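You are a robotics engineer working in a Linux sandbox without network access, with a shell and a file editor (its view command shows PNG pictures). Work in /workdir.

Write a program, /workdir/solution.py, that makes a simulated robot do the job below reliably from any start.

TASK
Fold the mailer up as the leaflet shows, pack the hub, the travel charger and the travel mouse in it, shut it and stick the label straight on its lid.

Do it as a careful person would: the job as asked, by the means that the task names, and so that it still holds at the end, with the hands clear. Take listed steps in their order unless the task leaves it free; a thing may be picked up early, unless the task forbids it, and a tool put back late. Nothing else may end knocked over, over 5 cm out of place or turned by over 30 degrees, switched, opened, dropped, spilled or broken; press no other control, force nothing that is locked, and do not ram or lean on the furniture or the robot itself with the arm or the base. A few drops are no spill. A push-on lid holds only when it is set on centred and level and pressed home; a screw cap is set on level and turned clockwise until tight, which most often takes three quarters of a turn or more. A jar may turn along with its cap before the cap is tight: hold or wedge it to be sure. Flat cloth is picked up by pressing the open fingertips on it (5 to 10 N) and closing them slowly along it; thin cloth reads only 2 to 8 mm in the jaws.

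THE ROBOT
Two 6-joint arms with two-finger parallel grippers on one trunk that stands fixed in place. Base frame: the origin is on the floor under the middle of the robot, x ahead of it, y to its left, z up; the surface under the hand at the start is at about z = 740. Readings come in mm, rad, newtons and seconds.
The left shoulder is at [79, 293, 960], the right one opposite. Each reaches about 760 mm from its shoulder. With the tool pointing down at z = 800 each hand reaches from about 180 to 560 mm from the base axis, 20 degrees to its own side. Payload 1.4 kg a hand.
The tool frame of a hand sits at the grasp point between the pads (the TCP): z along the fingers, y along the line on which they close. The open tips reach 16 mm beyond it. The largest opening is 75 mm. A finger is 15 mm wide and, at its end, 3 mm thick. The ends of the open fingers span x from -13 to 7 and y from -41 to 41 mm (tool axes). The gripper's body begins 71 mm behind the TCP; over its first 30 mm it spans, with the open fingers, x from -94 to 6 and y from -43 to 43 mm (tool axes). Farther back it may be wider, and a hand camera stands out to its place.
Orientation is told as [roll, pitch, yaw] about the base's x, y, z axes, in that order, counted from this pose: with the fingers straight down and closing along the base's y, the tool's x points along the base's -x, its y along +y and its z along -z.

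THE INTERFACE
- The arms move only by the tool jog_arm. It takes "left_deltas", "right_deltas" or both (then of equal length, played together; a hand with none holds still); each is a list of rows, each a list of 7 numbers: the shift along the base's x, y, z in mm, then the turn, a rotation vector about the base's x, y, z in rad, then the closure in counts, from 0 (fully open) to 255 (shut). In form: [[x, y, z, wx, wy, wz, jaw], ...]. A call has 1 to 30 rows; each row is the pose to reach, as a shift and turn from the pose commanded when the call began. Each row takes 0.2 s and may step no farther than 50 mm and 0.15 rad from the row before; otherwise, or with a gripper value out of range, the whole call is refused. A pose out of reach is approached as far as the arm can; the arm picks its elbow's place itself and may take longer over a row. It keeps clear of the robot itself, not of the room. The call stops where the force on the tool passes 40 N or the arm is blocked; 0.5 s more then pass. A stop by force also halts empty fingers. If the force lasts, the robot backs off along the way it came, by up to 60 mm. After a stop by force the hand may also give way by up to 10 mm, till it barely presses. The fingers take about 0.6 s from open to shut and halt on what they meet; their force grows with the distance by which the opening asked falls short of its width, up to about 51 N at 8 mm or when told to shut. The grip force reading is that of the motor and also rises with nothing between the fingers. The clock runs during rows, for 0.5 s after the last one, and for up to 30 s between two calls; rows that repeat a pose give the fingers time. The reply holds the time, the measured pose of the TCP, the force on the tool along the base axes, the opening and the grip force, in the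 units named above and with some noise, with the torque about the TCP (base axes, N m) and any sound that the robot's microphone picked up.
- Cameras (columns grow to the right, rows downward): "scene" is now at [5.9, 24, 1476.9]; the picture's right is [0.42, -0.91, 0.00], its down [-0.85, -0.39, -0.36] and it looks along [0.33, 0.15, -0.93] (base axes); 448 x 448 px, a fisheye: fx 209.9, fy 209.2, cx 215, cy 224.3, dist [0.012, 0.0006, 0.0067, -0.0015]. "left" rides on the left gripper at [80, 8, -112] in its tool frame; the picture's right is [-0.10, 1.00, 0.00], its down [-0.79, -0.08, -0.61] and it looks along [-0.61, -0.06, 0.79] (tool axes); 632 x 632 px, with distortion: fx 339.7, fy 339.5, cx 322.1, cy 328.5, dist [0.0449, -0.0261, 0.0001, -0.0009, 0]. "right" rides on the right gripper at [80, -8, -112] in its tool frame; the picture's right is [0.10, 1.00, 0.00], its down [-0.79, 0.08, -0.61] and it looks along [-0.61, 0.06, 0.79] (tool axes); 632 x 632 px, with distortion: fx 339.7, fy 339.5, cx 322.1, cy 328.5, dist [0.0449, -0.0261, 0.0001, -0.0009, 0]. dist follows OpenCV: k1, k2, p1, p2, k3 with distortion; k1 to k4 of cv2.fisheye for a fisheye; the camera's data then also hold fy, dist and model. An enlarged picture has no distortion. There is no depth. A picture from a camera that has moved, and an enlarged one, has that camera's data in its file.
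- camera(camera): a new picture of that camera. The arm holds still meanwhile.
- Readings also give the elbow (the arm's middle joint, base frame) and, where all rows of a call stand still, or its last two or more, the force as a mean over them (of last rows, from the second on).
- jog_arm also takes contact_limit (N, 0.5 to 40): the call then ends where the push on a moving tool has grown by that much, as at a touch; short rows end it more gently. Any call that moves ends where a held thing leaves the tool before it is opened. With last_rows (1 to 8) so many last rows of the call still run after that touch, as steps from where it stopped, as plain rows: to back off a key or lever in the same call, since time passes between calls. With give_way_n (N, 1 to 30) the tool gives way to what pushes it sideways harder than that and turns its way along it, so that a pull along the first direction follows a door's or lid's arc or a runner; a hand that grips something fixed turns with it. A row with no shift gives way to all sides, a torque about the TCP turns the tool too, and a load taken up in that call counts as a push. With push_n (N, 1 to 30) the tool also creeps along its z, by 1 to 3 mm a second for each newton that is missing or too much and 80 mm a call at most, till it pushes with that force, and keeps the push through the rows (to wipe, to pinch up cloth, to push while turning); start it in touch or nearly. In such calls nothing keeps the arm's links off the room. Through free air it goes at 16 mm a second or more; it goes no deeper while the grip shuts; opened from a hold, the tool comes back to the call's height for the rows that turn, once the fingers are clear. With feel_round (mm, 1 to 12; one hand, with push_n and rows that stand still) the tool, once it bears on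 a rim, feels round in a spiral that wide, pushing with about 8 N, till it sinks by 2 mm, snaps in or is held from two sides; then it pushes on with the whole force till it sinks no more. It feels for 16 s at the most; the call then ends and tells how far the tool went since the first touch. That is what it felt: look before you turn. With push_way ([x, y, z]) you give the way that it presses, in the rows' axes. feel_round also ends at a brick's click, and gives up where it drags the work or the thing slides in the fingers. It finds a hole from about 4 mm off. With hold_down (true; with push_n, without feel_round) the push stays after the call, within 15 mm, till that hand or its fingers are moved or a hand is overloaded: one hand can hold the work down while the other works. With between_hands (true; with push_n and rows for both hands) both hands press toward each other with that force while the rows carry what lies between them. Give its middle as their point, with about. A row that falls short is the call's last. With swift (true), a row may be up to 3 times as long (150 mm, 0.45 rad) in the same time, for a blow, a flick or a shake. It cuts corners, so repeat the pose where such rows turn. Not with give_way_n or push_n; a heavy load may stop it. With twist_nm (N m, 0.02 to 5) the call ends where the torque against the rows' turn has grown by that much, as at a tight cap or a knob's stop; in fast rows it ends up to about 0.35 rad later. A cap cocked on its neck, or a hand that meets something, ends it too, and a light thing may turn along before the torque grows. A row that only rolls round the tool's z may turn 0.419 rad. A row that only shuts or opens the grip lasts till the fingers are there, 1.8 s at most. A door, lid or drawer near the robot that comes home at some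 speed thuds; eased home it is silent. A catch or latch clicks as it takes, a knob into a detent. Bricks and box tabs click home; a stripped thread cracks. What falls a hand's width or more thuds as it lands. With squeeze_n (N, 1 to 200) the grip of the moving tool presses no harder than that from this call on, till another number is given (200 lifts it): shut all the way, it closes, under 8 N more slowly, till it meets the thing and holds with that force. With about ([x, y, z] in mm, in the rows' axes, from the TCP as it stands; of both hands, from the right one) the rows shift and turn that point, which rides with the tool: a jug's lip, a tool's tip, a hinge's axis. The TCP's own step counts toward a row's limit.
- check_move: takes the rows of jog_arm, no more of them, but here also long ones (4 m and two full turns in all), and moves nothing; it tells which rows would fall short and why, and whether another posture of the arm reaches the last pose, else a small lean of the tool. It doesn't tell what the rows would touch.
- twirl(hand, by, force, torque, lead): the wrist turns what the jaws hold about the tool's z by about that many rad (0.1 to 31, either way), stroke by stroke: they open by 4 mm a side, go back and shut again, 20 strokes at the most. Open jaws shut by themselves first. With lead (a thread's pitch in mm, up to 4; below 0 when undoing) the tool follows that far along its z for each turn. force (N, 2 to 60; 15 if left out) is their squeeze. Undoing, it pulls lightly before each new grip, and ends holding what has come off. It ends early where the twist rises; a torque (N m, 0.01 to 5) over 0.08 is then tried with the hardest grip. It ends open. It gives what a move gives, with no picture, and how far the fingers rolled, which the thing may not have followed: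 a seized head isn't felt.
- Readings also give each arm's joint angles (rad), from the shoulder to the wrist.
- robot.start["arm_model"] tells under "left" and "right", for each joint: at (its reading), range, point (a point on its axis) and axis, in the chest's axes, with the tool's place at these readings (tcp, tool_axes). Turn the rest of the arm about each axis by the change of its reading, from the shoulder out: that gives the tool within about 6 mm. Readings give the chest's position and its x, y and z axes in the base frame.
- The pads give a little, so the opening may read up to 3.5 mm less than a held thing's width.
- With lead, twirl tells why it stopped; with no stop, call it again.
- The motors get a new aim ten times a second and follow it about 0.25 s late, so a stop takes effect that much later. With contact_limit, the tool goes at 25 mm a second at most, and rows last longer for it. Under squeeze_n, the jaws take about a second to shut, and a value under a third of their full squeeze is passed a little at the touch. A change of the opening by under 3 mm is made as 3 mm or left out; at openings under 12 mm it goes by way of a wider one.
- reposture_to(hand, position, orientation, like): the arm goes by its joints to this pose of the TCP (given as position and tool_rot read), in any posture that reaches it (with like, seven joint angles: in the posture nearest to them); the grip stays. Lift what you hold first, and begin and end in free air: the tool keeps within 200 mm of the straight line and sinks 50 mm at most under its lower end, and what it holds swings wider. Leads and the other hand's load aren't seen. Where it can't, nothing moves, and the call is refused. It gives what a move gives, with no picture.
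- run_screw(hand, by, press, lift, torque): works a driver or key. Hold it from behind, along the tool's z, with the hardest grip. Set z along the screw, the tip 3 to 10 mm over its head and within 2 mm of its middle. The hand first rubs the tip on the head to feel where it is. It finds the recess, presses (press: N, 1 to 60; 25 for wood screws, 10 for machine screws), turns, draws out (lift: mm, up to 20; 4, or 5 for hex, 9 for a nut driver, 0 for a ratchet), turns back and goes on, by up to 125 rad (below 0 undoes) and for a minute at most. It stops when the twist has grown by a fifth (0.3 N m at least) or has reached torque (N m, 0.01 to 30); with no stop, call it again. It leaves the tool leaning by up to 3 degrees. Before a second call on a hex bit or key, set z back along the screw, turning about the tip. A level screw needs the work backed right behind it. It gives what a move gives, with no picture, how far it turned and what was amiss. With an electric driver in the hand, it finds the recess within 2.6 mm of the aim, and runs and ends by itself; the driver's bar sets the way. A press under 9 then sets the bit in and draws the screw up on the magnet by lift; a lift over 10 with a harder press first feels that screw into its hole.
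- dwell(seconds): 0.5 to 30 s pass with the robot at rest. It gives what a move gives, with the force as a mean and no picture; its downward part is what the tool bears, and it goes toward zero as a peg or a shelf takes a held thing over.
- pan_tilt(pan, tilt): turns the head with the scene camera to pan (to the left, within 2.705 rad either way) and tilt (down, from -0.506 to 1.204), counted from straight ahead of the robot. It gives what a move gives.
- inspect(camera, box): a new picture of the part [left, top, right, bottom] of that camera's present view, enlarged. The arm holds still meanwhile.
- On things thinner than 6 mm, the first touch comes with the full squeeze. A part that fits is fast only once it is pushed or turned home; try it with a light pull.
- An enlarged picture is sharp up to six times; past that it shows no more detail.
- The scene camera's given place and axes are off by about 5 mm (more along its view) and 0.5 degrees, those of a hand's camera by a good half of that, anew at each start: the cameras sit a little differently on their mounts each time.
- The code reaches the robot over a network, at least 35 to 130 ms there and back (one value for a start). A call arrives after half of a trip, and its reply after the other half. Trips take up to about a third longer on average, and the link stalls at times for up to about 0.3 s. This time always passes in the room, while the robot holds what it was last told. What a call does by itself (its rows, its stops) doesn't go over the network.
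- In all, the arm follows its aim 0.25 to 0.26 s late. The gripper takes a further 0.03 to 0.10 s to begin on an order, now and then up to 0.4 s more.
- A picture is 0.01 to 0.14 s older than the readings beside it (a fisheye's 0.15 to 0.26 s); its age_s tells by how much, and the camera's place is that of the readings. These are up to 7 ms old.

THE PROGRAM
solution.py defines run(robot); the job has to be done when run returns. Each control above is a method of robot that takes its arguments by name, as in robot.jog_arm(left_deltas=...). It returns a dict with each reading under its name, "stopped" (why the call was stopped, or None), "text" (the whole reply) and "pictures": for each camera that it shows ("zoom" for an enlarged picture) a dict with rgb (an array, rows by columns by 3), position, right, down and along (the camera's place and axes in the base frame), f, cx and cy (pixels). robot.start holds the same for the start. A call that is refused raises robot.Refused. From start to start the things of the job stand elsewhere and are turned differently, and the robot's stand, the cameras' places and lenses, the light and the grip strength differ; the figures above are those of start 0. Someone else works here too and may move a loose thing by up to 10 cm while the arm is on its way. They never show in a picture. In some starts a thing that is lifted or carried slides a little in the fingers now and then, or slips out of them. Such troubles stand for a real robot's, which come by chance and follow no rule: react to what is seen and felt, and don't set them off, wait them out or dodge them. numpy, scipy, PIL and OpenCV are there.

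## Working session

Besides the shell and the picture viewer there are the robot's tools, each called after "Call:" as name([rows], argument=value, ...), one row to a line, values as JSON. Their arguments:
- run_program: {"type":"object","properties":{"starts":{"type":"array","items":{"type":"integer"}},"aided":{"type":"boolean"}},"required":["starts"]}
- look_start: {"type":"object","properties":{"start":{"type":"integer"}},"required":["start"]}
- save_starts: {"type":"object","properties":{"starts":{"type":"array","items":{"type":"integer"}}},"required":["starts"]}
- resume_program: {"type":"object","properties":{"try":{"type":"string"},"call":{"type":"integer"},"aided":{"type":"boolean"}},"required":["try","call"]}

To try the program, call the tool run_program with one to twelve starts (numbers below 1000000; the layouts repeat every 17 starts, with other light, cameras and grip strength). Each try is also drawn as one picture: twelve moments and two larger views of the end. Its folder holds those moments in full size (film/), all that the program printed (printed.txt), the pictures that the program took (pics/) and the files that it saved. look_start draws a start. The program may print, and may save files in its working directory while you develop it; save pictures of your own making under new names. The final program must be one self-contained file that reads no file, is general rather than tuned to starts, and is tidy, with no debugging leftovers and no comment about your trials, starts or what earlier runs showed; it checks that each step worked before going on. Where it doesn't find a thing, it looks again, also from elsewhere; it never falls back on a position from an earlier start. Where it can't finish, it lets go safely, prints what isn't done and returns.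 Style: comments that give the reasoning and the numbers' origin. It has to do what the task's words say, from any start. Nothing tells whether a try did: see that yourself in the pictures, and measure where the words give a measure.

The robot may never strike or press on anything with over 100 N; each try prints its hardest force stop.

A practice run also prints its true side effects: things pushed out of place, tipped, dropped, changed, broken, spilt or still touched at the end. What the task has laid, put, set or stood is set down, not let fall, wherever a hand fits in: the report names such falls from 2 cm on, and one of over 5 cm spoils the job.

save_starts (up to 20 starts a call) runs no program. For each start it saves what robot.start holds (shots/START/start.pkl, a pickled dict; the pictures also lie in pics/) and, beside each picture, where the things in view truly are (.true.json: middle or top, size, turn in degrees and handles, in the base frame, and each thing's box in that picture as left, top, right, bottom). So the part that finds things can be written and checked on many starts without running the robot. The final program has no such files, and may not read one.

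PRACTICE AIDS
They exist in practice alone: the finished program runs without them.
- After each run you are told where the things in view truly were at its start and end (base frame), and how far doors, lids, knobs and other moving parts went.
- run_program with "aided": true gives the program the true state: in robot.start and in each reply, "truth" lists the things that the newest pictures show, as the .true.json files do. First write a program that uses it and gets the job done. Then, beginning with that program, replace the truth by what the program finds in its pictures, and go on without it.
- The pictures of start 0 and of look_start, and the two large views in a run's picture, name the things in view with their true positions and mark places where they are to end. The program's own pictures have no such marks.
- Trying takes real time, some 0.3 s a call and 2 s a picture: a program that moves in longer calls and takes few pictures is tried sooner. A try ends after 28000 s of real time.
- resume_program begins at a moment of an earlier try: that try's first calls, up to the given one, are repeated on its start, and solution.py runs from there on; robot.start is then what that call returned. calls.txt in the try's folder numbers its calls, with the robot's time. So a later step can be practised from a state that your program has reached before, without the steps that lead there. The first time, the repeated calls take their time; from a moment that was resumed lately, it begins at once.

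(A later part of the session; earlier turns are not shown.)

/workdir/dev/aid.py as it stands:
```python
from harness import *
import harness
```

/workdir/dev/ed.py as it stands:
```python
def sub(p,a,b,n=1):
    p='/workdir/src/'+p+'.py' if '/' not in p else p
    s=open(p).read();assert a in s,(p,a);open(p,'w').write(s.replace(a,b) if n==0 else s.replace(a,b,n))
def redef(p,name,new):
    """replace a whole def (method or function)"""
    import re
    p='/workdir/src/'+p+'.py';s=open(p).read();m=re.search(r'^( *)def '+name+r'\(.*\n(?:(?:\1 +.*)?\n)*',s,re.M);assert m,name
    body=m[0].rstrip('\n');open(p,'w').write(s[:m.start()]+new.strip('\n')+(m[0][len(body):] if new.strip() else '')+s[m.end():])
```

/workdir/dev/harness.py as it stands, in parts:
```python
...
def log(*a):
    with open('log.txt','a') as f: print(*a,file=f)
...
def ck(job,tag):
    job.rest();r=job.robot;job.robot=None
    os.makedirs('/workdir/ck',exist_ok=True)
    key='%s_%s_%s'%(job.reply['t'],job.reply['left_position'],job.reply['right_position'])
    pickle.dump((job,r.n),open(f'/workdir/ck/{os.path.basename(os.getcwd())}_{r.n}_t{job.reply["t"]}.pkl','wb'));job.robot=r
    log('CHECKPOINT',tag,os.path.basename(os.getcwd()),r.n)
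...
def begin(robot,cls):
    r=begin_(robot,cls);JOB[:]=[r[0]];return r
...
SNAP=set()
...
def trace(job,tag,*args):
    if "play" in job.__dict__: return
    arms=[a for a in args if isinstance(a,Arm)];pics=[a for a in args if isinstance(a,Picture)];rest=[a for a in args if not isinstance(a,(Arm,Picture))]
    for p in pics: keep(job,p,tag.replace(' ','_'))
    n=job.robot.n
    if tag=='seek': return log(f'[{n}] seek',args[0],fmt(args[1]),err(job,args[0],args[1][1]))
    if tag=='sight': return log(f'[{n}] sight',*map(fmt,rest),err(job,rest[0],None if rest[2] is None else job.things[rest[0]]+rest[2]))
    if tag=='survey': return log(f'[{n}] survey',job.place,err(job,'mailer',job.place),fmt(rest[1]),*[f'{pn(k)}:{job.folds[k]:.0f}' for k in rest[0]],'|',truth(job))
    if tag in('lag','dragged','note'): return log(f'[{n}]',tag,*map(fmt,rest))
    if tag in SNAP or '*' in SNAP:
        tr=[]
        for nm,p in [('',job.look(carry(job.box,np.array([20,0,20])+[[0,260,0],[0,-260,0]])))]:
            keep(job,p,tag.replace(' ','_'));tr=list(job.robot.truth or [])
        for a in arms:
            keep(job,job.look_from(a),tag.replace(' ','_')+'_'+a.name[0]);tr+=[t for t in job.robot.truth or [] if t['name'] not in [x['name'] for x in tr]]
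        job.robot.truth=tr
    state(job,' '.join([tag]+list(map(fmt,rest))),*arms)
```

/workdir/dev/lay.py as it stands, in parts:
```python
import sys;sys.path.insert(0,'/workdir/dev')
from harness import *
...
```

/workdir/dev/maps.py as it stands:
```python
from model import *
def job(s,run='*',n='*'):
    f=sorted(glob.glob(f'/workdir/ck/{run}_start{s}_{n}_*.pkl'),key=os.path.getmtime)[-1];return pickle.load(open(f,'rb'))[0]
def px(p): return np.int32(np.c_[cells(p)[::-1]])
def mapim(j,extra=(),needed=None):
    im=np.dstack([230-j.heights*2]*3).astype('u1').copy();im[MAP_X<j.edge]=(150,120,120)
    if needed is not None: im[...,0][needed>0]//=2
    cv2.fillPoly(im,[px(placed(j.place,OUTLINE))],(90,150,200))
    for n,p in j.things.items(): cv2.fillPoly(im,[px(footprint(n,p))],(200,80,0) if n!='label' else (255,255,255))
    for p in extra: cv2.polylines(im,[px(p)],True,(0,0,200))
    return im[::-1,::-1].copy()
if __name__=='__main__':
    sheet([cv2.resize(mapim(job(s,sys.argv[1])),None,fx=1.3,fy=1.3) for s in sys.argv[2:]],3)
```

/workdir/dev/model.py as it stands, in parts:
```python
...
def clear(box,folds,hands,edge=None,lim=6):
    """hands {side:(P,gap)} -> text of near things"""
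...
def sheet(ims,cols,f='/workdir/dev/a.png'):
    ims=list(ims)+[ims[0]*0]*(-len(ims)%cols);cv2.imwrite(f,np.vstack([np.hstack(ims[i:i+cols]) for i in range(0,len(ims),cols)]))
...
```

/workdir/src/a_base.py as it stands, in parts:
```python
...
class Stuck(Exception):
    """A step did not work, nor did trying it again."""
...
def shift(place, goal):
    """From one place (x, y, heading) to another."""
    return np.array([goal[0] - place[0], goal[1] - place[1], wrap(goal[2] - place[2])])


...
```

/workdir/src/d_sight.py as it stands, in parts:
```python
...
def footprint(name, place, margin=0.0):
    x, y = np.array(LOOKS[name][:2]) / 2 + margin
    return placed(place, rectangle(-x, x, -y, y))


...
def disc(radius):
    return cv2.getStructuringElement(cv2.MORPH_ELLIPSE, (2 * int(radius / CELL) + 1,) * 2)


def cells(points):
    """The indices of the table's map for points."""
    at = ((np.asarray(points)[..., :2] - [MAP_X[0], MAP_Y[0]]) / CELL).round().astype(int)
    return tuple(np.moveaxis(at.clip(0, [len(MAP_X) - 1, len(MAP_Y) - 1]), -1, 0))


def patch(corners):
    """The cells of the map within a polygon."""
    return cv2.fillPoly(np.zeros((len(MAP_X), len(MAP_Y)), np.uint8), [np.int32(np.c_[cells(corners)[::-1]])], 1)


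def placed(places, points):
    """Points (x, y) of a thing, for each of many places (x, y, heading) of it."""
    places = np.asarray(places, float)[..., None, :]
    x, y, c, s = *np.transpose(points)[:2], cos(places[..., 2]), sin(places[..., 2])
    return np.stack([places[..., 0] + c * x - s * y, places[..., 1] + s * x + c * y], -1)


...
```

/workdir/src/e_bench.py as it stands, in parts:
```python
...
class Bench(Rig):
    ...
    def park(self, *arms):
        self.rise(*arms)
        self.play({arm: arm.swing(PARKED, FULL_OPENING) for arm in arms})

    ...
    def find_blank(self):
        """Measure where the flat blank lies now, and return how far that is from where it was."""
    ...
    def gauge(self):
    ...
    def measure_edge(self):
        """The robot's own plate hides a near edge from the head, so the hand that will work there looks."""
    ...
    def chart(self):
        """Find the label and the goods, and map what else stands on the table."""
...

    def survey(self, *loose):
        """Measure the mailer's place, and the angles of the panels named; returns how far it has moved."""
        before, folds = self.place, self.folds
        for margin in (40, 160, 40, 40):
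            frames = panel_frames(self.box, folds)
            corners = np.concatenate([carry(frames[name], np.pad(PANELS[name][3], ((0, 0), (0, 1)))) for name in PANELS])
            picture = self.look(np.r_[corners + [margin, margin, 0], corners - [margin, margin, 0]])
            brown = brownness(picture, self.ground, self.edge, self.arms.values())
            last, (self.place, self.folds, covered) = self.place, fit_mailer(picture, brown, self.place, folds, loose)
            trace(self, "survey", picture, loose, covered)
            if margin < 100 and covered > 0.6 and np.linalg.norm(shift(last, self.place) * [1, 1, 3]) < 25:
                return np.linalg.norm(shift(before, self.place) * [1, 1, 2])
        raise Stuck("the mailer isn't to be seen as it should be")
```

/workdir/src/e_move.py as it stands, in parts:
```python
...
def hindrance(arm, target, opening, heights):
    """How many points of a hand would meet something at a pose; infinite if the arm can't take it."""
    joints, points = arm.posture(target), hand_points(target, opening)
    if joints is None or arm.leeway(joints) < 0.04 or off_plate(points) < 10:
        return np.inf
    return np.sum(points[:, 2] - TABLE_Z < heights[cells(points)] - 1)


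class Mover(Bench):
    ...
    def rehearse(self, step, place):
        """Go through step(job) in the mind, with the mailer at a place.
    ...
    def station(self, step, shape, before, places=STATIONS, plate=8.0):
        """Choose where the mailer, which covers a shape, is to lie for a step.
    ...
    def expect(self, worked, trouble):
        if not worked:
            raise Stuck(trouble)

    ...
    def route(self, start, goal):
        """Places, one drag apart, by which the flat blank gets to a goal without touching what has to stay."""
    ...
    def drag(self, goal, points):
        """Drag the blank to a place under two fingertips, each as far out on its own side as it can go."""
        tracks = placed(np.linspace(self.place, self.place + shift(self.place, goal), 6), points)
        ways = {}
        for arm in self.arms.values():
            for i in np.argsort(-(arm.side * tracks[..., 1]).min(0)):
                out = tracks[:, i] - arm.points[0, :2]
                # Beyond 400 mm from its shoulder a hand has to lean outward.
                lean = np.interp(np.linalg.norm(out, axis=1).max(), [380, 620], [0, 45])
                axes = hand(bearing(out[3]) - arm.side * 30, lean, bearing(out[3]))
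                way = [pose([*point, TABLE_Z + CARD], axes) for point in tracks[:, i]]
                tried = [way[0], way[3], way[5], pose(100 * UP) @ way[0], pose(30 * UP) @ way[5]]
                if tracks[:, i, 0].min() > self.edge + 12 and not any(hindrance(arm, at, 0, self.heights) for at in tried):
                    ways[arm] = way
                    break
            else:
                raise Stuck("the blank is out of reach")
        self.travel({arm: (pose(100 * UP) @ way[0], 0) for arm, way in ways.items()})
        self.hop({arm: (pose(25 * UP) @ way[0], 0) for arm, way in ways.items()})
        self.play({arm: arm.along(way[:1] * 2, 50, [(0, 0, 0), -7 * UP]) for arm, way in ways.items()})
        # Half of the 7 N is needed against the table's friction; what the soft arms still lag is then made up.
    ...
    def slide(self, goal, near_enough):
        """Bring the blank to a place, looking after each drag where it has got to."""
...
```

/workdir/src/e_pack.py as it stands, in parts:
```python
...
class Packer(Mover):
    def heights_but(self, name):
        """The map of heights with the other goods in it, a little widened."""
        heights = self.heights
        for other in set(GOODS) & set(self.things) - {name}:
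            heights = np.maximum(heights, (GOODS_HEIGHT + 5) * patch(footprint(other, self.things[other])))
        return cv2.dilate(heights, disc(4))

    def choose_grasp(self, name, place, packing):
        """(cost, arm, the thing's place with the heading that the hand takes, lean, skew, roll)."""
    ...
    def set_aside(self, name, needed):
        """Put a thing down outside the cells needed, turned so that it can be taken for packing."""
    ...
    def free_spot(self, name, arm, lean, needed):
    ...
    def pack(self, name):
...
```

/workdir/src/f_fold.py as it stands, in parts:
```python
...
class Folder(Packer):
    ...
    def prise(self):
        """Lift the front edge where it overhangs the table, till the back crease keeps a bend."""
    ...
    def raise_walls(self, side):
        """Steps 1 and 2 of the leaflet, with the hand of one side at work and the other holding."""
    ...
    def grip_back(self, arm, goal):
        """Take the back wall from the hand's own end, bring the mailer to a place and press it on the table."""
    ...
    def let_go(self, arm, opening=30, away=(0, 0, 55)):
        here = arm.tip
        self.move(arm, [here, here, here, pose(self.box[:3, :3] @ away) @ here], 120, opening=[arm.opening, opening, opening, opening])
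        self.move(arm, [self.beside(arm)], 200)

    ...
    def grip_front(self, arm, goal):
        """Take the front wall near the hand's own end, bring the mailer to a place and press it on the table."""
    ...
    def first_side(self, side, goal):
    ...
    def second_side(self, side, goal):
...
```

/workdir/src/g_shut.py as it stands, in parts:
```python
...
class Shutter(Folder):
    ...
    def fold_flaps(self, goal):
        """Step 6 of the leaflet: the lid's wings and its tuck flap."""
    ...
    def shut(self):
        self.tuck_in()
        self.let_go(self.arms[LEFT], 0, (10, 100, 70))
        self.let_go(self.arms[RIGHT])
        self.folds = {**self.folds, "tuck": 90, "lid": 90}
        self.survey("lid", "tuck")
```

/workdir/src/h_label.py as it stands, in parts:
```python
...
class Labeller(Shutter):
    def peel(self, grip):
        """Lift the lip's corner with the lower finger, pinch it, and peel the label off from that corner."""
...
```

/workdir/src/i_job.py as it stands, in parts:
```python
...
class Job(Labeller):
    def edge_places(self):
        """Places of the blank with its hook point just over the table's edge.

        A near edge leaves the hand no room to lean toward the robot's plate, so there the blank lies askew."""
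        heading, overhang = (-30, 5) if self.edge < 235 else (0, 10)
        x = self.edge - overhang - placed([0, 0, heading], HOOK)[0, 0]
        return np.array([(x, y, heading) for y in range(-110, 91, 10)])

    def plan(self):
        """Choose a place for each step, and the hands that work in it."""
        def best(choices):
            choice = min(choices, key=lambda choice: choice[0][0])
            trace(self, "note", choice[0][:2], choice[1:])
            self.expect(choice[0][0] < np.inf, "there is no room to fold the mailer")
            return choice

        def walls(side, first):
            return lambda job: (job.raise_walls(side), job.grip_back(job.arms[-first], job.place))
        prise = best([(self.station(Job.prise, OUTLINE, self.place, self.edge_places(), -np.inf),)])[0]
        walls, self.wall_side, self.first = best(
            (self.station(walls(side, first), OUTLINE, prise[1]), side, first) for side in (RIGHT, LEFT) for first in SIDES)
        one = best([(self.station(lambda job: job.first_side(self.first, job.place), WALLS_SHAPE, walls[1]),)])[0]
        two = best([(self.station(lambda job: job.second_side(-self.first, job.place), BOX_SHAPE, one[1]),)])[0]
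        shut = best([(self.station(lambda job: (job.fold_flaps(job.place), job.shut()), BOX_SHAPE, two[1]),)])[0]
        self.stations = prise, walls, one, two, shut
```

```bash
cd /workdir && python3 - <<'EOF'
import sys;sys.path.insert(0,'/workdir/dev')
from ed import *
redef('e_pack','heights_but','')
sub('e_bench','    def survey(self','''    def heights_but(self, name=None):
        """The map of heights with the goods in it but one, a little widened."""
        heights = self.heights
        for other in set(GOODS) & set(self.things) - {name}:
            heights = np.maximum(heights, (GOODS_HEIGHT + 5) * patch(footprint(other, self.things[other])))
        return cv2.dilate(heights, disc(4))

    def survey(self''')
sub('e_move','''        ways = {}
''','''        ways, heights = {}, self.heights_but()
''')
sub('e_move','hindrance(arm, at, 0, self.heights)','hindrance(arm, at, 0, heights)')
redef('i_job','plan','''
    def plan(self):
        """Choose a place for each step, and the hands that work in it. Returns the cells that this needs free."""
        def walls(side, first):
            return lambda job: (job.raise_walls(side), job.grip_back(job.arms[-first], job.place))
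        choices = [self.station(Job.prise, OUTLINE, self.place, self.edge_places(), -np.inf)]
        choice, self.wall_side, self.first = min(
            ((self.station(walls(side, first), OUTLINE, choices[0][1]), side, first) for side in (RIGHT, LEFT) for first in SIDES),
            key=lambda choice: choice[0][0])
        choices.append(choice)
        # Each step ends with the grip by which the mailer is taken to the next one's place.
        for shape, step in [
                (WALLS_SHAPE, lambda job: (job.first_side(self.first, job.place), job.grip_front(job.arms[self.first], job.place))),
                (BOX_SHAPE, lambda job: (job.second_side(-self.first, job.place), job.grip_front(job.arms[RIGHT], job.place))),
                (BOX_SHAPE, lambda job: (job.fold_flaps(job.place), job.shut()))]:
            choices.append(self.station(step, shape, choices[-1][1]))
        costs, self.stations, points = zip(*choices)
        trace(self, "note", self.wall_side, self.first, *zip(np.round(costs), self.stations))
        self.expect(max(costs) < np.inf, "there is no room to fold the mailer")
        points, needed = np.concatenate(points), np.zeros_like(patch(OUTLINE))
        needed[cells(points[points[:, 2] < TABLE_Z + GOODS_HEIGHT + 15])] = 1
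        way = [self.place, *self.route(self.place, self.stations[0]), *self.stations[1:]]
        for i, (start, goal) in enumerate(zip(way, way[1:])):
            for place in np.linspace(start, start + shift(start, goal), 8):
                needed |= patch(placed(place, OUTLINE if i < len(way) - 4 else WALLS_SHAPE))
        return cv2.dilate(needed, disc(16))

    def make_room(self):
        needed = self.plan()
        for name in GOODS[::-1]:
            self.set_aside(name, needed)
        self.park(*self.arms.values())
        self.find_blank()

    def open_blank(self):
        """Give the back crease a first bend, so that pressing on one half of the blank lifts the other."""
        goal = self.stations[0]
        self.slide(goal, lambda off: abs((placed(self.place, HOOK) - placed(goal, HOOK))[0, 0]) < 2.5
                   and abs(off[1]) < 10 and abs(off[2]) < 4)
        self.prise()
        self.park(*self.arms.values())
        self.folds = {"back": 12}
        self.survey("back")
''')
EOF
cat > dev/t25.py <<'EOF'
from maps import *
import harness
harness.trace=lambda j,t,*a: None if 'play' in j.__dict__ else print('  ',*map(fmt,a),end='')
ims=[]
for s in sys.argv[2:]:
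    j=job(s,'079');j.__class__=Job;t=time.time();print(s,end='');need=j.plan();print(' %.0fs'%(time.time()-t));ex=[placed(p,OUTLINE) for p in j.route(j.place,j.stations[0])];old=dict(j.things)
    for n in GOODS[::-1]:
        p=j.things[n];c=j.choose_grasp(n,p,True)[0]
        if np.any(need&patch(footprint(n,p))) or c>=30:
            g=j.choose_grasp(n,p,False);j.things[n]=j.free_spot(n,g[1],g[3],need);ex.append(footprint(n,j.things[n]));print('     ',n,c,g[0],g[1].name,g[3:],j.things[n])
    j.things=old;ims.append(cv2.resize(mapim(j,ex,need),None,fx=1.3,fy=1.3))
sheet(ims,3,sys.argv[1])
EOF
cd dev; (python3 t25.py /tmp/a1.png 0 1 2 3 4 5 >/tmp/z1 2>&1 & python3 t25.py /tmp/a2.png 6 7 8 > /tmp/z2 2>&1; wait; cat /tmp/z1 /tmp/z2 | tr -s ' '); python3 -c "
import cv2,numpy as np;cv2.imwrite('a.png',np.vstack([cv2.imread('/tmp/a1.png'),cv2.imread('/tmp/a2.png')]))"
```

```text
0 -1 1 (142.00,[341.3 -10. -30. ]) (50.00,[355. -10. 0.]) (0.00,[355. -10. 0.]) (0.00,[355. -10. 0.]) (0.00,[355. -10. 0.]) 6s
 travel charger inf 4.0 right (0, 0, 0) [ 372. -364. -11.6]
1 1 1 (52.00,[356.5 -10. 0. ]) (50.00,[355. -10. 0.]) (0.00,[355. -10. 0.]) (0.00,[355. -10. 0.]) (0.00,[355. -10. 0.]) 18s
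 travel charger 0 0.0 right (20, 0, 0) [ 376. -360. -10.7]
2 -1 1 (145.00,[335.3 -10. -30. ]) (65.00,[355. -10. -5.]) (15.00,[355. -10. -5.]) (45.00,[355. -10. -5.]) (15.00,[355. -10. -5.]) 14s
 travel mouse 0 0.0 left (20, 0, 0) [540. 252. -5.7]
 travel charger 0 0.0 right (20, 0, 0) [ 344. -356. -11.2]
 hub 0 0.0 left (20, 0, 0) [432. 336. 5.5]
3 -1 1 (143.00,[338.3 -10. -30. ]) (65.00,[355. -10. -5.]) (15.00,[355. -10. -5.]) (94.00,[355. 20. 10.]) (42.00,[355. 20. 10.]) 16s
 travel mouse 0 0.0 left (20, 0, 0) [540. 212. -50.4]
 travel charger inf 11.5 right (0, 15, 0) [ 260. -416. -70.1]
 hub 0 0.0 left (20, 0, 0) [432. 332. 4.9]
4 1 -1 (54.00,[352.5 -10. 0. ]) (60.00,[355. 0. 0.]) (152.00,[365. 90. 0.]) (50.00,[355. -10. 0.]) (0.00,[355. -10. 0.]) 18s
 travel mouse 0 0.0 left (20, 0, 0) [560. 340. 44.6]
 hub 0 0.0 left (20, 0, 0) [448. 404. 55.]
5 -1 -1 (164.00,[331.3 50. -30. ]) (192.00,[335. 90. -5.]) (174.00,[355. 110. 5.]) (50.00,[355. -10. 0.]) (0.00,[355. -10. 0.]) 20s
 travel mouse 0 0.0 left (20, 0, 0) [512. 468. -19.6]
 hub 0 0.0 left (20, 0, 0) [396. 444. 63.2]
6 -1 1 (70.00,[356.5 -30. 0. ]) (75.00,[355. -30. -5.]) (151.00,[ 355. -100. -15.]) (65.00,[355. -10. 5.]) (84.00,[355. -10. 5.]) 13s
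 travel mouse inf 0.0 left (20, 0, 0) [476. 244. -47.7]
 hub 0 0.0 left (20, 0, 0) [584. 244. -46.1]
7 1 1 (58.00,[360.5 -10. 0. ]) (50.00,[355. -10. 0.]) (110.00,[355. -50. -15.]) (50.00,[355. -10. 0.]) (0.00,[355. -10. 0.]) 7s
 travel mouse 0 0.0 left (20, 0, 0) [584. 240. 33.5]
8 -1 -1 (144.00,[336.3 -10. -30. ]) (65.00,[355. -10. -5.]) (123.00,[335. 50. 0.]) (65.00,[355. -10. -5.]) (15.00,[355. -10. -5.]) 15s
 travel charger 50 4.0 right (0, 0, 0) [ 276. -448. -74.4]
 hub 0 0.0 left (20, 0, 0) [436. 380. 12.]
```

View /workdir/dev/a.png

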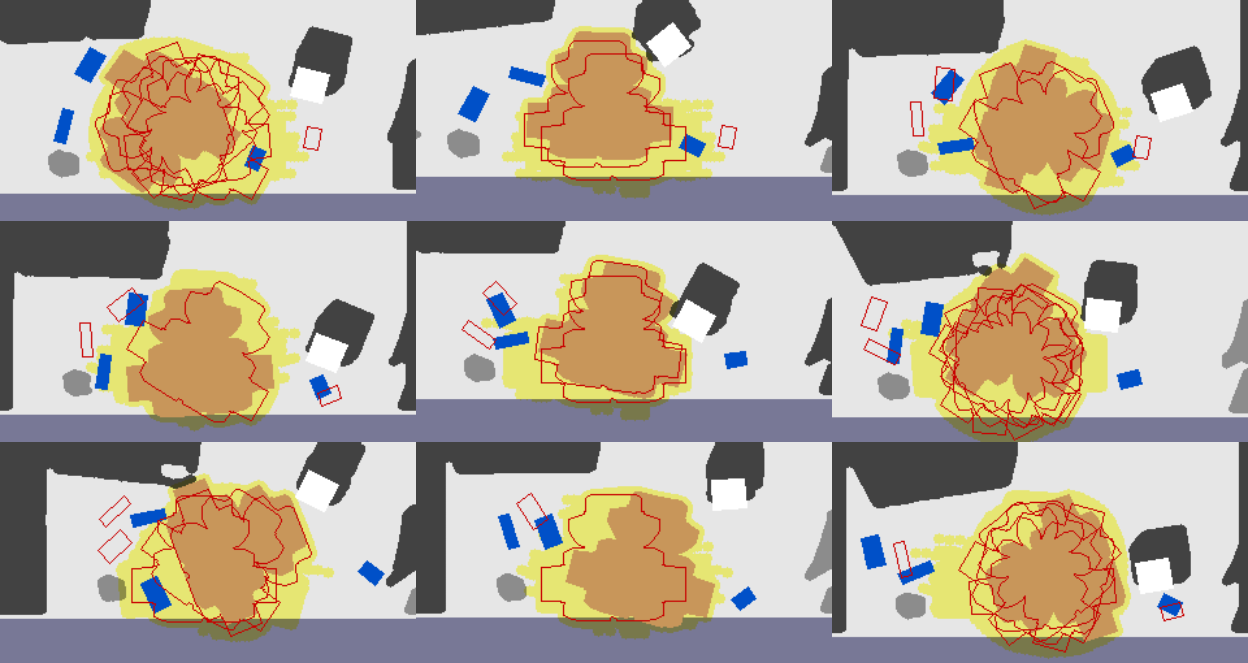

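```bash
cd /workdir && cat >> src/i_job.py <<'EOF'

    def look_round(self):
        self.gauge()
        trace(self, "gauged")
        self.measure_edge()
        self.chart()

    def stand_walls(self):
        self.slide(self.stations[1], lambda off: np.all(abs(off) < [8, 10, 3]))
        self.raise_walls(self.wall_side)

    def bring_to_rest(self):
        if np.any(abs(shift(self.place, self.stations[4])) > [12, 20, 5]):
            self.grip_front(self.arms[RIGHT], self.stations[4])
            self.let_go(self.arms[RIGHT])

    def stick_label(self):
        for grip in LABEL_GRIPS:
            if self.rehearse(lambda job: (job.peel(grip), job.lay(grip)), self.place)[0] > 0.02:
                break
        else:
            raise Stuck("the label is out of reach")
        trace(self, "note", grip)
        self.peel(grip)
        self.lay(grip)

    def steps(self):
        return [
            ("finding the things", self.look_round),
            ("making room", self.make_room),
            ("opening the blank", self.open_blank),
            ("the front and back walls", self.stand_walls),
            ("the first side wall", lambda: self.first_side(self.first, self.stations[2])),
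            ("the second side wall", lambda: self.second_side(-self.first, self.stations[3])),
            ("moving the box", self.bring_to_rest),
            *((f"packing the {name}", lambda name=name: self.pack(name)) for name in GOODS),
            ("the lid's flaps", lambda: self.fold_flaps(self.stations[4])),
            ("shutting the lid", self.shut),
            ("the label", self.stick_label)]
EOF
cat >> dev/harness.py <<'EOF'
def go(robot,upto=99,snap=(),cls=None):
    SNAP.clear();SNAP.update(snap)
    j,fresh=begin(robot,cls or Job)
    for i,(n,f) in enumerate(j.steps()):
        if getattr(j,'stage',0)<=i<=upto:
            log(f'--- {i} {n} [{j.robot.n}] t={j.robot.t}');f();j.stage=i+1;ck(j,n)
    return j
EOF
sed -i "s/^    if tag=='seek': return/    if tag=='gauged': return align(job)\n    if tag=='seek': return/" dev/harness.py
cat > solution.py <<'EOF'
import sys;sys.path.insert(0,'/workdir/dev')
from aid import *
@safe
def run(robot): go(robot)
EOF
```

```text
(no output)
```

Call:
run_program(starts=[1,2,4,6], aided=true)

```text
start 1: the program ran to its end; ended at 613 s after 363 calls; force stops 0; side effects: none; picture: runs/080_start1/film.png
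truly, at the start (base frame, mm): mailer middle [419.0, 37.0, 741.0], turned -91.0 degrees; hub middle [558.0, 265.0, 748.0], turned -106.0 degrees; mailer inside top [423.0, 37.0, 743.0], turned -91.0 degrees; travel charger middle [346.0, -248.0, 751.0], turned -26.0 degrees; travel mouse middle [473.0, 427.0, 752.0], turned -119.0 degrees; label middle [657.0, -173.0, 815.0], turned -52.0 degrees; mailer right front ear middle [333.0, -86.0, 741.0], turned to -0.0 degrees (shut 90.0, open 0.0); mailer right wall top middle [416.0, -127.0, 741.0], turned to 0.0 degrees (shut 90.0, open 0.0); mailer right outer wall middle [417.0, -95.0, 741.0], turned to -0.0 degrees (shut 90.0, open 0.0); mailer right inner wall middle [416.0, -158.0, 741.0], turned to 0.0 degrees (shut 90.0, open 0.0); mailer left front ear middle [337.0, 163.0, 741.0], turned to -0.0 degrees (shut 90.0, open 0.0); mailer front wall middle [334.0, 39.0, 741.0], turned to 0.0 degrees (shut 90.0, open 0.0); mailer left outer wall middle [421.0, 169.0, 741.0], turned to -0.0 degrees (shut 90.0, open 0.0); mailer left wall top middle [421.0, 201.0, 741.0], turned to 0.0 degrees (shut 90.0, open 0.0); mailer left inner wall middle [421.0, 232.0, 741.0], turned to 0.0 degrees (shut 90.0, open 0.0); mailer right back ear middle [500.0, -89.0, 741.0], turned to 0.0 degrees (shut 90.0, open 0.0)
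truly, at the end (base frame, mm): mailer middle [356.0, 6.0, 741.0], turned -91.0 degrees; hub middle [386.0, -36.0, 751.0], turned 88.0 degrees; mailer inside top [360.0, 6.0, 743.0], turned -91.0 degrees; travel charger middle [337.0, -40.0, 754.0], turned -91.0 degrees; travel mouse middle [362.0, 50.0, 755.0], turned -92.0 degrees; label middle [657.0, -173.0, 815.0], turned -52.0 degrees; orange clip caddy middle [340.0, 450.0, 759.0], turned -84.0 degrees; mailer left lid wing middle [412.0, 117.0, 854.0], turned to 0.1 degrees (shut 90.0, open 0.0); mailer right lid wing middle [407.0, -108.0, 854.0], turned to -1.3 degrees (shut 90.0, open 0.0); mailer left wall top middle [358.0, 106.0, 799.0], turned to 80.5 degrees (shut 90.0, open 0.0); mailer right wall top middle [354.0, -95.0, 799.0], turned to 80.1 degrees (shut 90.0, open 0.0); mailer left outer wall middle [358.0, 109.0, 770.0], turned to 89.6 degrees (shut 90.0, open 0.0); mailer left inner wall middle [358.0, 102.0, 772.0], turned to 98.6 degrees (shut 90.0, open 0.0); mailer right outer wall middle [354.0, -98.0, 770.0], turned to 89.6 degrees (shut 90.0, open 0.0); mailer left back ear middle [390.0, 105.0, 769.0], turned to 89.5 degrees (shut 90.0, open 0.0); mailer right inner wall middle [354.0, -91.0, 772.0], turned to 99.0 degrees (shut 90.0, open 0.0)
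truly, parts that move: mailer right front ear turns from 90 (shut) to 0 (open) degrees: -0 at the start, -6.4 to 153.1 on the way, 89.5 at the end; mailer right wall top turns from 90 (shut) to 0 (open) degrees: 0 at the start, -0.2 to 98.6 on the way, 80.1 at the end; mailer right outer wall turns from 90 (shut) to 0 (open) degrees: -0 at the start, -0 to 90.4 on the way, 89.6 at the end; mailer right inner wall turns from 90 (shut) to 0 (open) degrees: 0 at the start, 0 to 111 on the way, 99 at the end; mailer left front ear turns from 90 (shut) to 0 (open) degrees: -0 at the start, -18.4 to 145.3 on the way, 89.5 at the end; mailer front wall turns from 90 (shut) to 0 (open) degrees: 0 at the start, 0 to 144.6 on the way, 89.9 at the end; mailer left outer wall turns from 90 (shut) to 0 (open) degrees: -0 at the start, -0 to 90.5 on the way, 89.6 at the end; mailer left wall top turns from 90 (shut) to 0 (open) degrees: 0 at the start, -0.1 to 98.4 on the way, 80.5 at the end

start 2: the program ran to its end; ended at 283 s after 199 calls; force stops 0; side effects: kit box back is still touched; picture: runs/080_start2/film.png
truly, at the start (base frame, mm): mailer middle [435.0, 22.0, 741.0], turned 164.0 degrees; hub middle [351.0, 223.0, 748.0], turned -82.0 degrees; mailer inside top [434.0, 18.0, 743.0], turned 164.0 degrees; travel charger middle [322.0, -296.0, 751.0], turned -152.0 degrees; travel mouse middle [535.0, 248.0, 752.0], turned -135.0 degrees; label middle [488.0, -443.0, 815.0], turned -71.0 degrees; mailer right outer wall middle [308.0, 57.0, 741.0], turned to -0.0 degrees (shut 90.0, open 0.0); mailer tuck flap middle [367.0, -217.0, 741.0], turned to -0.0 degrees (shut 90.0, open 0.0); mailer right wall top middle [277.0, 66.0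, 741.0], turned to 0.0 degrees (shut 90.0, open 0.0); mailer right front ear middle [337.0, 136.0, 741.0], turned to -0.0 degrees (shut 90.0, open 0.0); mailer right inner wall middle [247.0, 74.0, 741.0], turned to 0.0 degrees (shut 90.0, open 0.0); mailer lid middle [389.0, -141.0, 741.0], turned to -0.0 degrees (shut 90.0, open 0.0); mailer right back ear middle [292.0, -25.0, 741.0], turned to 0.0 degrees (shut 90.0, open 0.0); mailer right lid wing middle [280.0, -111.0, 741.0], turned to 0.0 degrees (shut 90.0, open 0.0); mailer front wall middle [458.0, 103.0, 741.0], turned to 0.0 degrees (shut 90.0, open 0.0); mailer left lid wing middle [497.0, -172.0, 741.0], turned to 0.0 degrees (shut 90.0, open 0.0)
truly, at the end (base frame, mm): mailer middle [337.0, -4.0, 742.0], turned -122.0 degrees; mailer inside top [340.0, -6.0, 743.0], turned -122.0 degrees; travel charger middle [349.0, -351.0, 751.0], turned -101.0 degrees; label middle [488.0, -443.0, 815.0], turned -71.0 degrees; mailer back wall middle [409.0, -50.0, 741.0], turned to -0.0 degrees (shut 90.0, open 0.0); mailer lid middle [479.0, -94.0, 742.0], turned to 0.0 degrees (shut 90.0, open 0.0); mailer right front ear middle [200.0, -65.0, 742.0], turned to 0.1 degrees (shut 90.0, open 0.0); mailer left back ear middle [475.0, 57.0, 742.0], turned to 0.0 degrees (shut 90.0, open 0.0); mailer right outer wall middle [266.0, -115.0, 742.0], turned to 0.0 degrees (shut 90.0, open 0.0); mailer right wall top middle [249.0, -142.0, 742.0], turned to 0.0 degrees (shut 90.0, open 0.0); mailer left lid wing middle [541.0, 1.0, 742.0], turned to 0.0 degrees (shut 90.0, open 0.0); mailer front wall middle [266.0, 41.0, 742.0], turned to 0.0 degrees (shut 90.0, open 0.0); mailer left outer wall middle [408.0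, 108.0, 742.0], turned to 0.0 degrees (shut 90.0, open 0.0); mailer right back ear middle [341.0, -154.0, 742.0], turned to 0.0 degrees (shut 90.0, open 0.0); mailer right inner wall middle [233.0, -169.0, 742.0], turned to 0.0 degrees (shut 90.0, open 0.0); mailer right lid wing middle [420.0, -190.0, 742.0], turned to 0.0 degrees (shut 90.0, open 0.0)
truly, parts that move: mailer right outer wall turns from 90 (shut) to 0 (open) degrees: -0 at the start, -0 to -0 on the way, 0 at the end; mailer tuck flap turns from 90 (shut) to 0 (open) degrees: -0 at the start, -0 to -0 on the way, 0 at the end; mailer right wall top turns from 90 (shut) to 0 (open) degrees: 0 at the start, 0 to 0 on the way, 0 at the end; mailer right front ear turns from 90 (shut) to 0 (open) degrees: -0 at the start, -0 to 0.1 on the way, 0.1 at the end; mailer right inner wall turns from 90 (shut) to 0 (open) degrees: 0 at the start, 0 to 0 on the way, 0 at the end; mailer lid turns from 90 (shut) to 0 (open) degrees: -0 at the start, -0 to -0 on the way, 0 at the end; mailer right back ear turns from 90 (shut) to 0 (open) degrees: 0 at the start, 0 to 0 on the way, 0 at the end; mailer right lid wing turns from 90 (shut) to 0 (open) degrees: 0 at the start, 0 to 0 on the way, 0 at the end

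start 4: the program ran to its end; ended at 401 s after 233 calls; force stops 1, the hardest at 51 N; side effects: kit box back is still touched; kit box lid is still touched; kit box left dust is still touched; kit box left back ear is still touched; kit label is still touched; picture: runs/080_start4/film.png
truly, at the start (base frame, mm): mailer middle [394.0, -4.0, 741.0], turned -104.0 degrees; hub middle [432.0, 314.0, 748.0], turned 101.0 degrees; mailer inside top [397.0, -5.0, 743.0], turned -104.0 degrees; travel charger middle [374.0, -386.0, 751.0], turned -171.0 degrees; travel mouse middle [529.0, 340.0, 752.0], turned -67.0 degrees; label middle [494.0, -256.0, 815.0], turned -119.0 degrees; mailer right front ear middle [282.0, -105.0, 741.0], turned to -0.0 degrees (shut 90.0, open 0.0); mailer right outer wall middle [361.0, -132.0, 741.0], turned to -0.0 degrees (shut 90.0, open 0.0); mailer right wall top middle [354.0, -163.0, 741.0], turned to 0.0 degrees (shut 90.0, open 0.0); mailer right inner wall middle [346.0, -194.0, 741.0], turned to 0.0 degrees (shut 90.0, open 0.0); mailer right back ear middle [444.0, -146.0, 741.0], turned to 0.0 degrees (shut 90.0, open 0.0); mailer front wall middle [311.0, 16.0, 741.0], turned to 0.0 degrees (shut 90.0, open 0.0); orange clip caddy middle [340.0, 400.0, 759.0], turned -84.0 degrees; mailer back wall middle [476.0, -25.0, 741.0], turned to -0.0 degrees (shut 90.0, open 0.0); mailer right lid wing middle [531.0, -155.0, 741.0], turned to 0.0 degrees (shut 90.0, open 0.0); label feeder middle [526.0, -274.0, 777.0], turned -119.0 degrees
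truly, at the end (base frame, mm): mailer middle [364.0, 83.0, 742.0], turned -90.0 degrees; hub middle [451.0, 418.0, 748.0], turned -123.0 degrees; mailer inside top [368.0, 83.0, 743.0], turned -90.0 degrees; travel charger middle [374.0, -386.0, 751.0], turned -171.0 degrees; travel mouse middle [561.0, 337.0, 752.0], turned -86.0 degrees; label middle [494.0, -256.0, 815.0], turned -119.0 degrees; mailer left back ear middle [422.0, 208.0, 769.0], turned to -0.1 degrees (shut 90.0, open 0.0); mailer left lid wing middle [422.0, 197.0, 854.0], turned to -1.7 degrees (shut 90.0, open 0.0); mailer right back ear middle [424.0, -41.0, 769.0], turned to -1.0 degrees (shut 90.0, open 0.0); mailer left outer wall middle [363.0, 215.0, 742.0], turned to 0.5 degrees (shut 90.0, open 0.0); mailer right lid wing middle [423.0, -29.0, 855.0], turned to 0.2 degrees (shut 90.0, open 0.0); mailer back wall middle [423.0, 83.0, 770.0], turned to 86.0 degrees (shut 90.0, open 0.0); mailer left wall top middle [363.0, 247.0, 742.0], turned to -0.1 degrees (shut 90.0, open 0.0); mailer right wall top middle [366.0, -81.0, 743.0], turned to -0.2 degrees (shut 90.0, open 0.0); mailer right inner wall middle [366.0, -112.0, 743.0], turned to 0.2 degrees (shut 90.0, open 0.0); mailer lid middle [423.0, 84.0, 854.0], turned to 6.2 degrees (shut 90.0, open 0.0)
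truly, parts that move: mailer right front ear turns from 90 (shut) to 0 (open) degrees: -0 at the start, -6.9 to 144.1 on the way, 83.9 at the end; mailer right outer wall turns from 90 (shut) to 0 (open) degrees: -0 at the start, -0 to 2.5 on the way, 0.2 at the end; mailer right wall top turns from 90 (shut) to 0 (open) degrees: 0 at the start, -0.2 to 0 on the way, -0.2 at the end; mailer right inner wall turns from 90 (shut) to 0 (open) degrees: 0 at the start, 0 to 0.2 on the way, 0.2 at the end; mailer right back ear turns from 90 (shut) to 0 (open) degrees: 0 at the start, -5.1 to 0.1 on the way, -1 at the end; mailer front wall turns from 90 (shut) to 0 (open) degrees: 0 at the start, 0 to 144.7 on the way, 81.4 at the end; mailer back wall turns from 90 (shut) to 0 (open) degrees: -0 at the start, -0 to 86.1 on the way, 86 at the end; mailer right lid wing turns from 90 (shut) to 0 (open) degrees: 0 at the start, 0 to 0.2 on the way, 0.2 at the end

start 6: the program ran to its end; ended at 338 s after 223 calls; force stops 0; side effects: kit box back is still touched; picture: runs/080_start6/film.png
truly, at the start (base frame, mm): mailer middle [457.0, -67.0, 741.0], turned -159.0 degrees; hub middle [565.0, 141.0, 748.0], turned -79.0 degrees; mailer inside top [459.0, -71.0, 743.0], turned -159.0 degrees; travel charger middle [391.0, -544.0, 751.0], turned 140.0 degrees; travel mouse middle [327.0, 118.0, 752.0], turned -66.0 degrees; label middle [643.0, -379.0, 815.0], turned -118.0 degrees; mailer right front ear middle [310.0, -35.0, 741.0], turned to -0.0 degrees (shut 90.0, open 0.0); mailer front wall middle [426.0, 12.0, 741.0], turned to 0.0 degrees (shut 90.0, open 0.0); mailer right outer wall middle [334.0, -115.0, 741.0], turned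 to -0.0 degrees (shut 90.0, open 0.0); mailer right wall top middle [304.0, -127.0, 741.0], turned to 0.0 degrees (shut 90.0, open 0.0); mailer right inner wall middle [275.0, -138.0, 741.0], turned to 0.0 degrees (shut 90.0, open 0.0); orange clip caddy middle [340.0, 250.0, 759.0], turned -84.0 degrees; mailer right back ear middle [371.0, -190.0, 741.0], turned to 0.0 degrees (shut 90.0, open 0.0); mailer left front ear middle [543.0, 56.0, 741.0], turned to -0.0 degrees (shut 90.0, open 0.0); mailer back wall middle [488.0, -146.0, 741.0], turned to -0.0 degrees (shut 90.0, open 0.0); mailer left outer wall middle [580.0, -19.0, 741.0], turned to -0.0 degrees (shut 90.0, open 0.0)
truly, at the end (base frame, mm): mailer middle [355.0, -32.0, 755.0], turned -93.0 degrees; hub middle [573.0, 190.0, 748.0], turned 29.0 degrees; mailer inside top [359.0, -32.0, 756.0], turned -93.0 degrees; travel charger middle [391.0, -544.0, 751.0], turned 140.0 degrees; label middle [643.0, -379.0, 815.0], turned -118.0 degrees; mailer back wall middle [439.0, -37.0, 742.0], turned to 13.7 degrees (shut 90.0, open 0.0); mailer front wall middle [273.0, -27.0, 776.0], turned to 1.1 degrees (shut 90.0, open 0.0); mailer right front ear middle [267.0, -151.0, 776.0], turned to 0.0 degrees (shut 90.0, open 0.0); mailer lid middle [522.0, -42.0, 742.0], turned to 0.3 degrees (shut 90.0, open 0.0); mailer left back ear middle [445.0, 88.0, 742.0], turned to 0.2 degrees (shut 90.0, open 0.0); mailer left lid wing middle [529.0, 71.0, 742.0], turned to 0.1 degrees (shut 90.0, open 0.0); mailer right outer wall middle [348.0, -163.0, 756.0], turned to 1.3 degrees (shut 90.0, open 0.0); mailer left outer wall middle [363.0, 100.0, 756.0], turned to 1.3 degrees (shut 90.0, open 0.0); mailer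 right wall top middle [346.0, -195.0, 756.0], turned to -0.1 degrees (shut 90.0, open 0.0); mailer tuck flap middle [601.0, -46.0, 742.0], turned to 0.1 degrees (shut 90.0, open 0.0); mailer left wall top middle [365.0, 132.0, 756.0], turned to -0.1 degrees (shut 90.0, open 0.0)
truly, parts that move: mailer right front ear turns from 90 (shut) to 0 (open) degrees: -0 at the start, -0 to -0 on the way, 0 at the end; mailer front wall turns from 90 (shut) to 0 (open) degrees: 0 at the start, 0 to 4.9 on the way, 1.1 at the end; mailer right outer wall turns from 90 (shut) to 0 (open) degrees: -0 at the start, -0 to 2.7 on the way, 1.3 at the end; mailer right wall top turns from 90 (shut) to 0 (open) degrees: 0 at the start, -0.1 to 0 on the way, -0.1 at the end; mailer right inner wall turns from 90 (shut) to 0 (open) degrees: 0 at the start, 0 to 0.1 on the way, 0.1 at the end; mailer right back ear turns from 90 (shut) to 0 (open) degrees: 0 at the start, 0 to 0 on the way, 0 at the end; mailer left front ear turns from 90 (shut) to 0 (open) degrees: -0 at the start, -0 to -0 on the way, 0 at the end; mailer back wall turns from 90 (shut) to 0 (open) degrees: -0 at the start, -0 to 35.9 on the way, 13.7 at the end
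```

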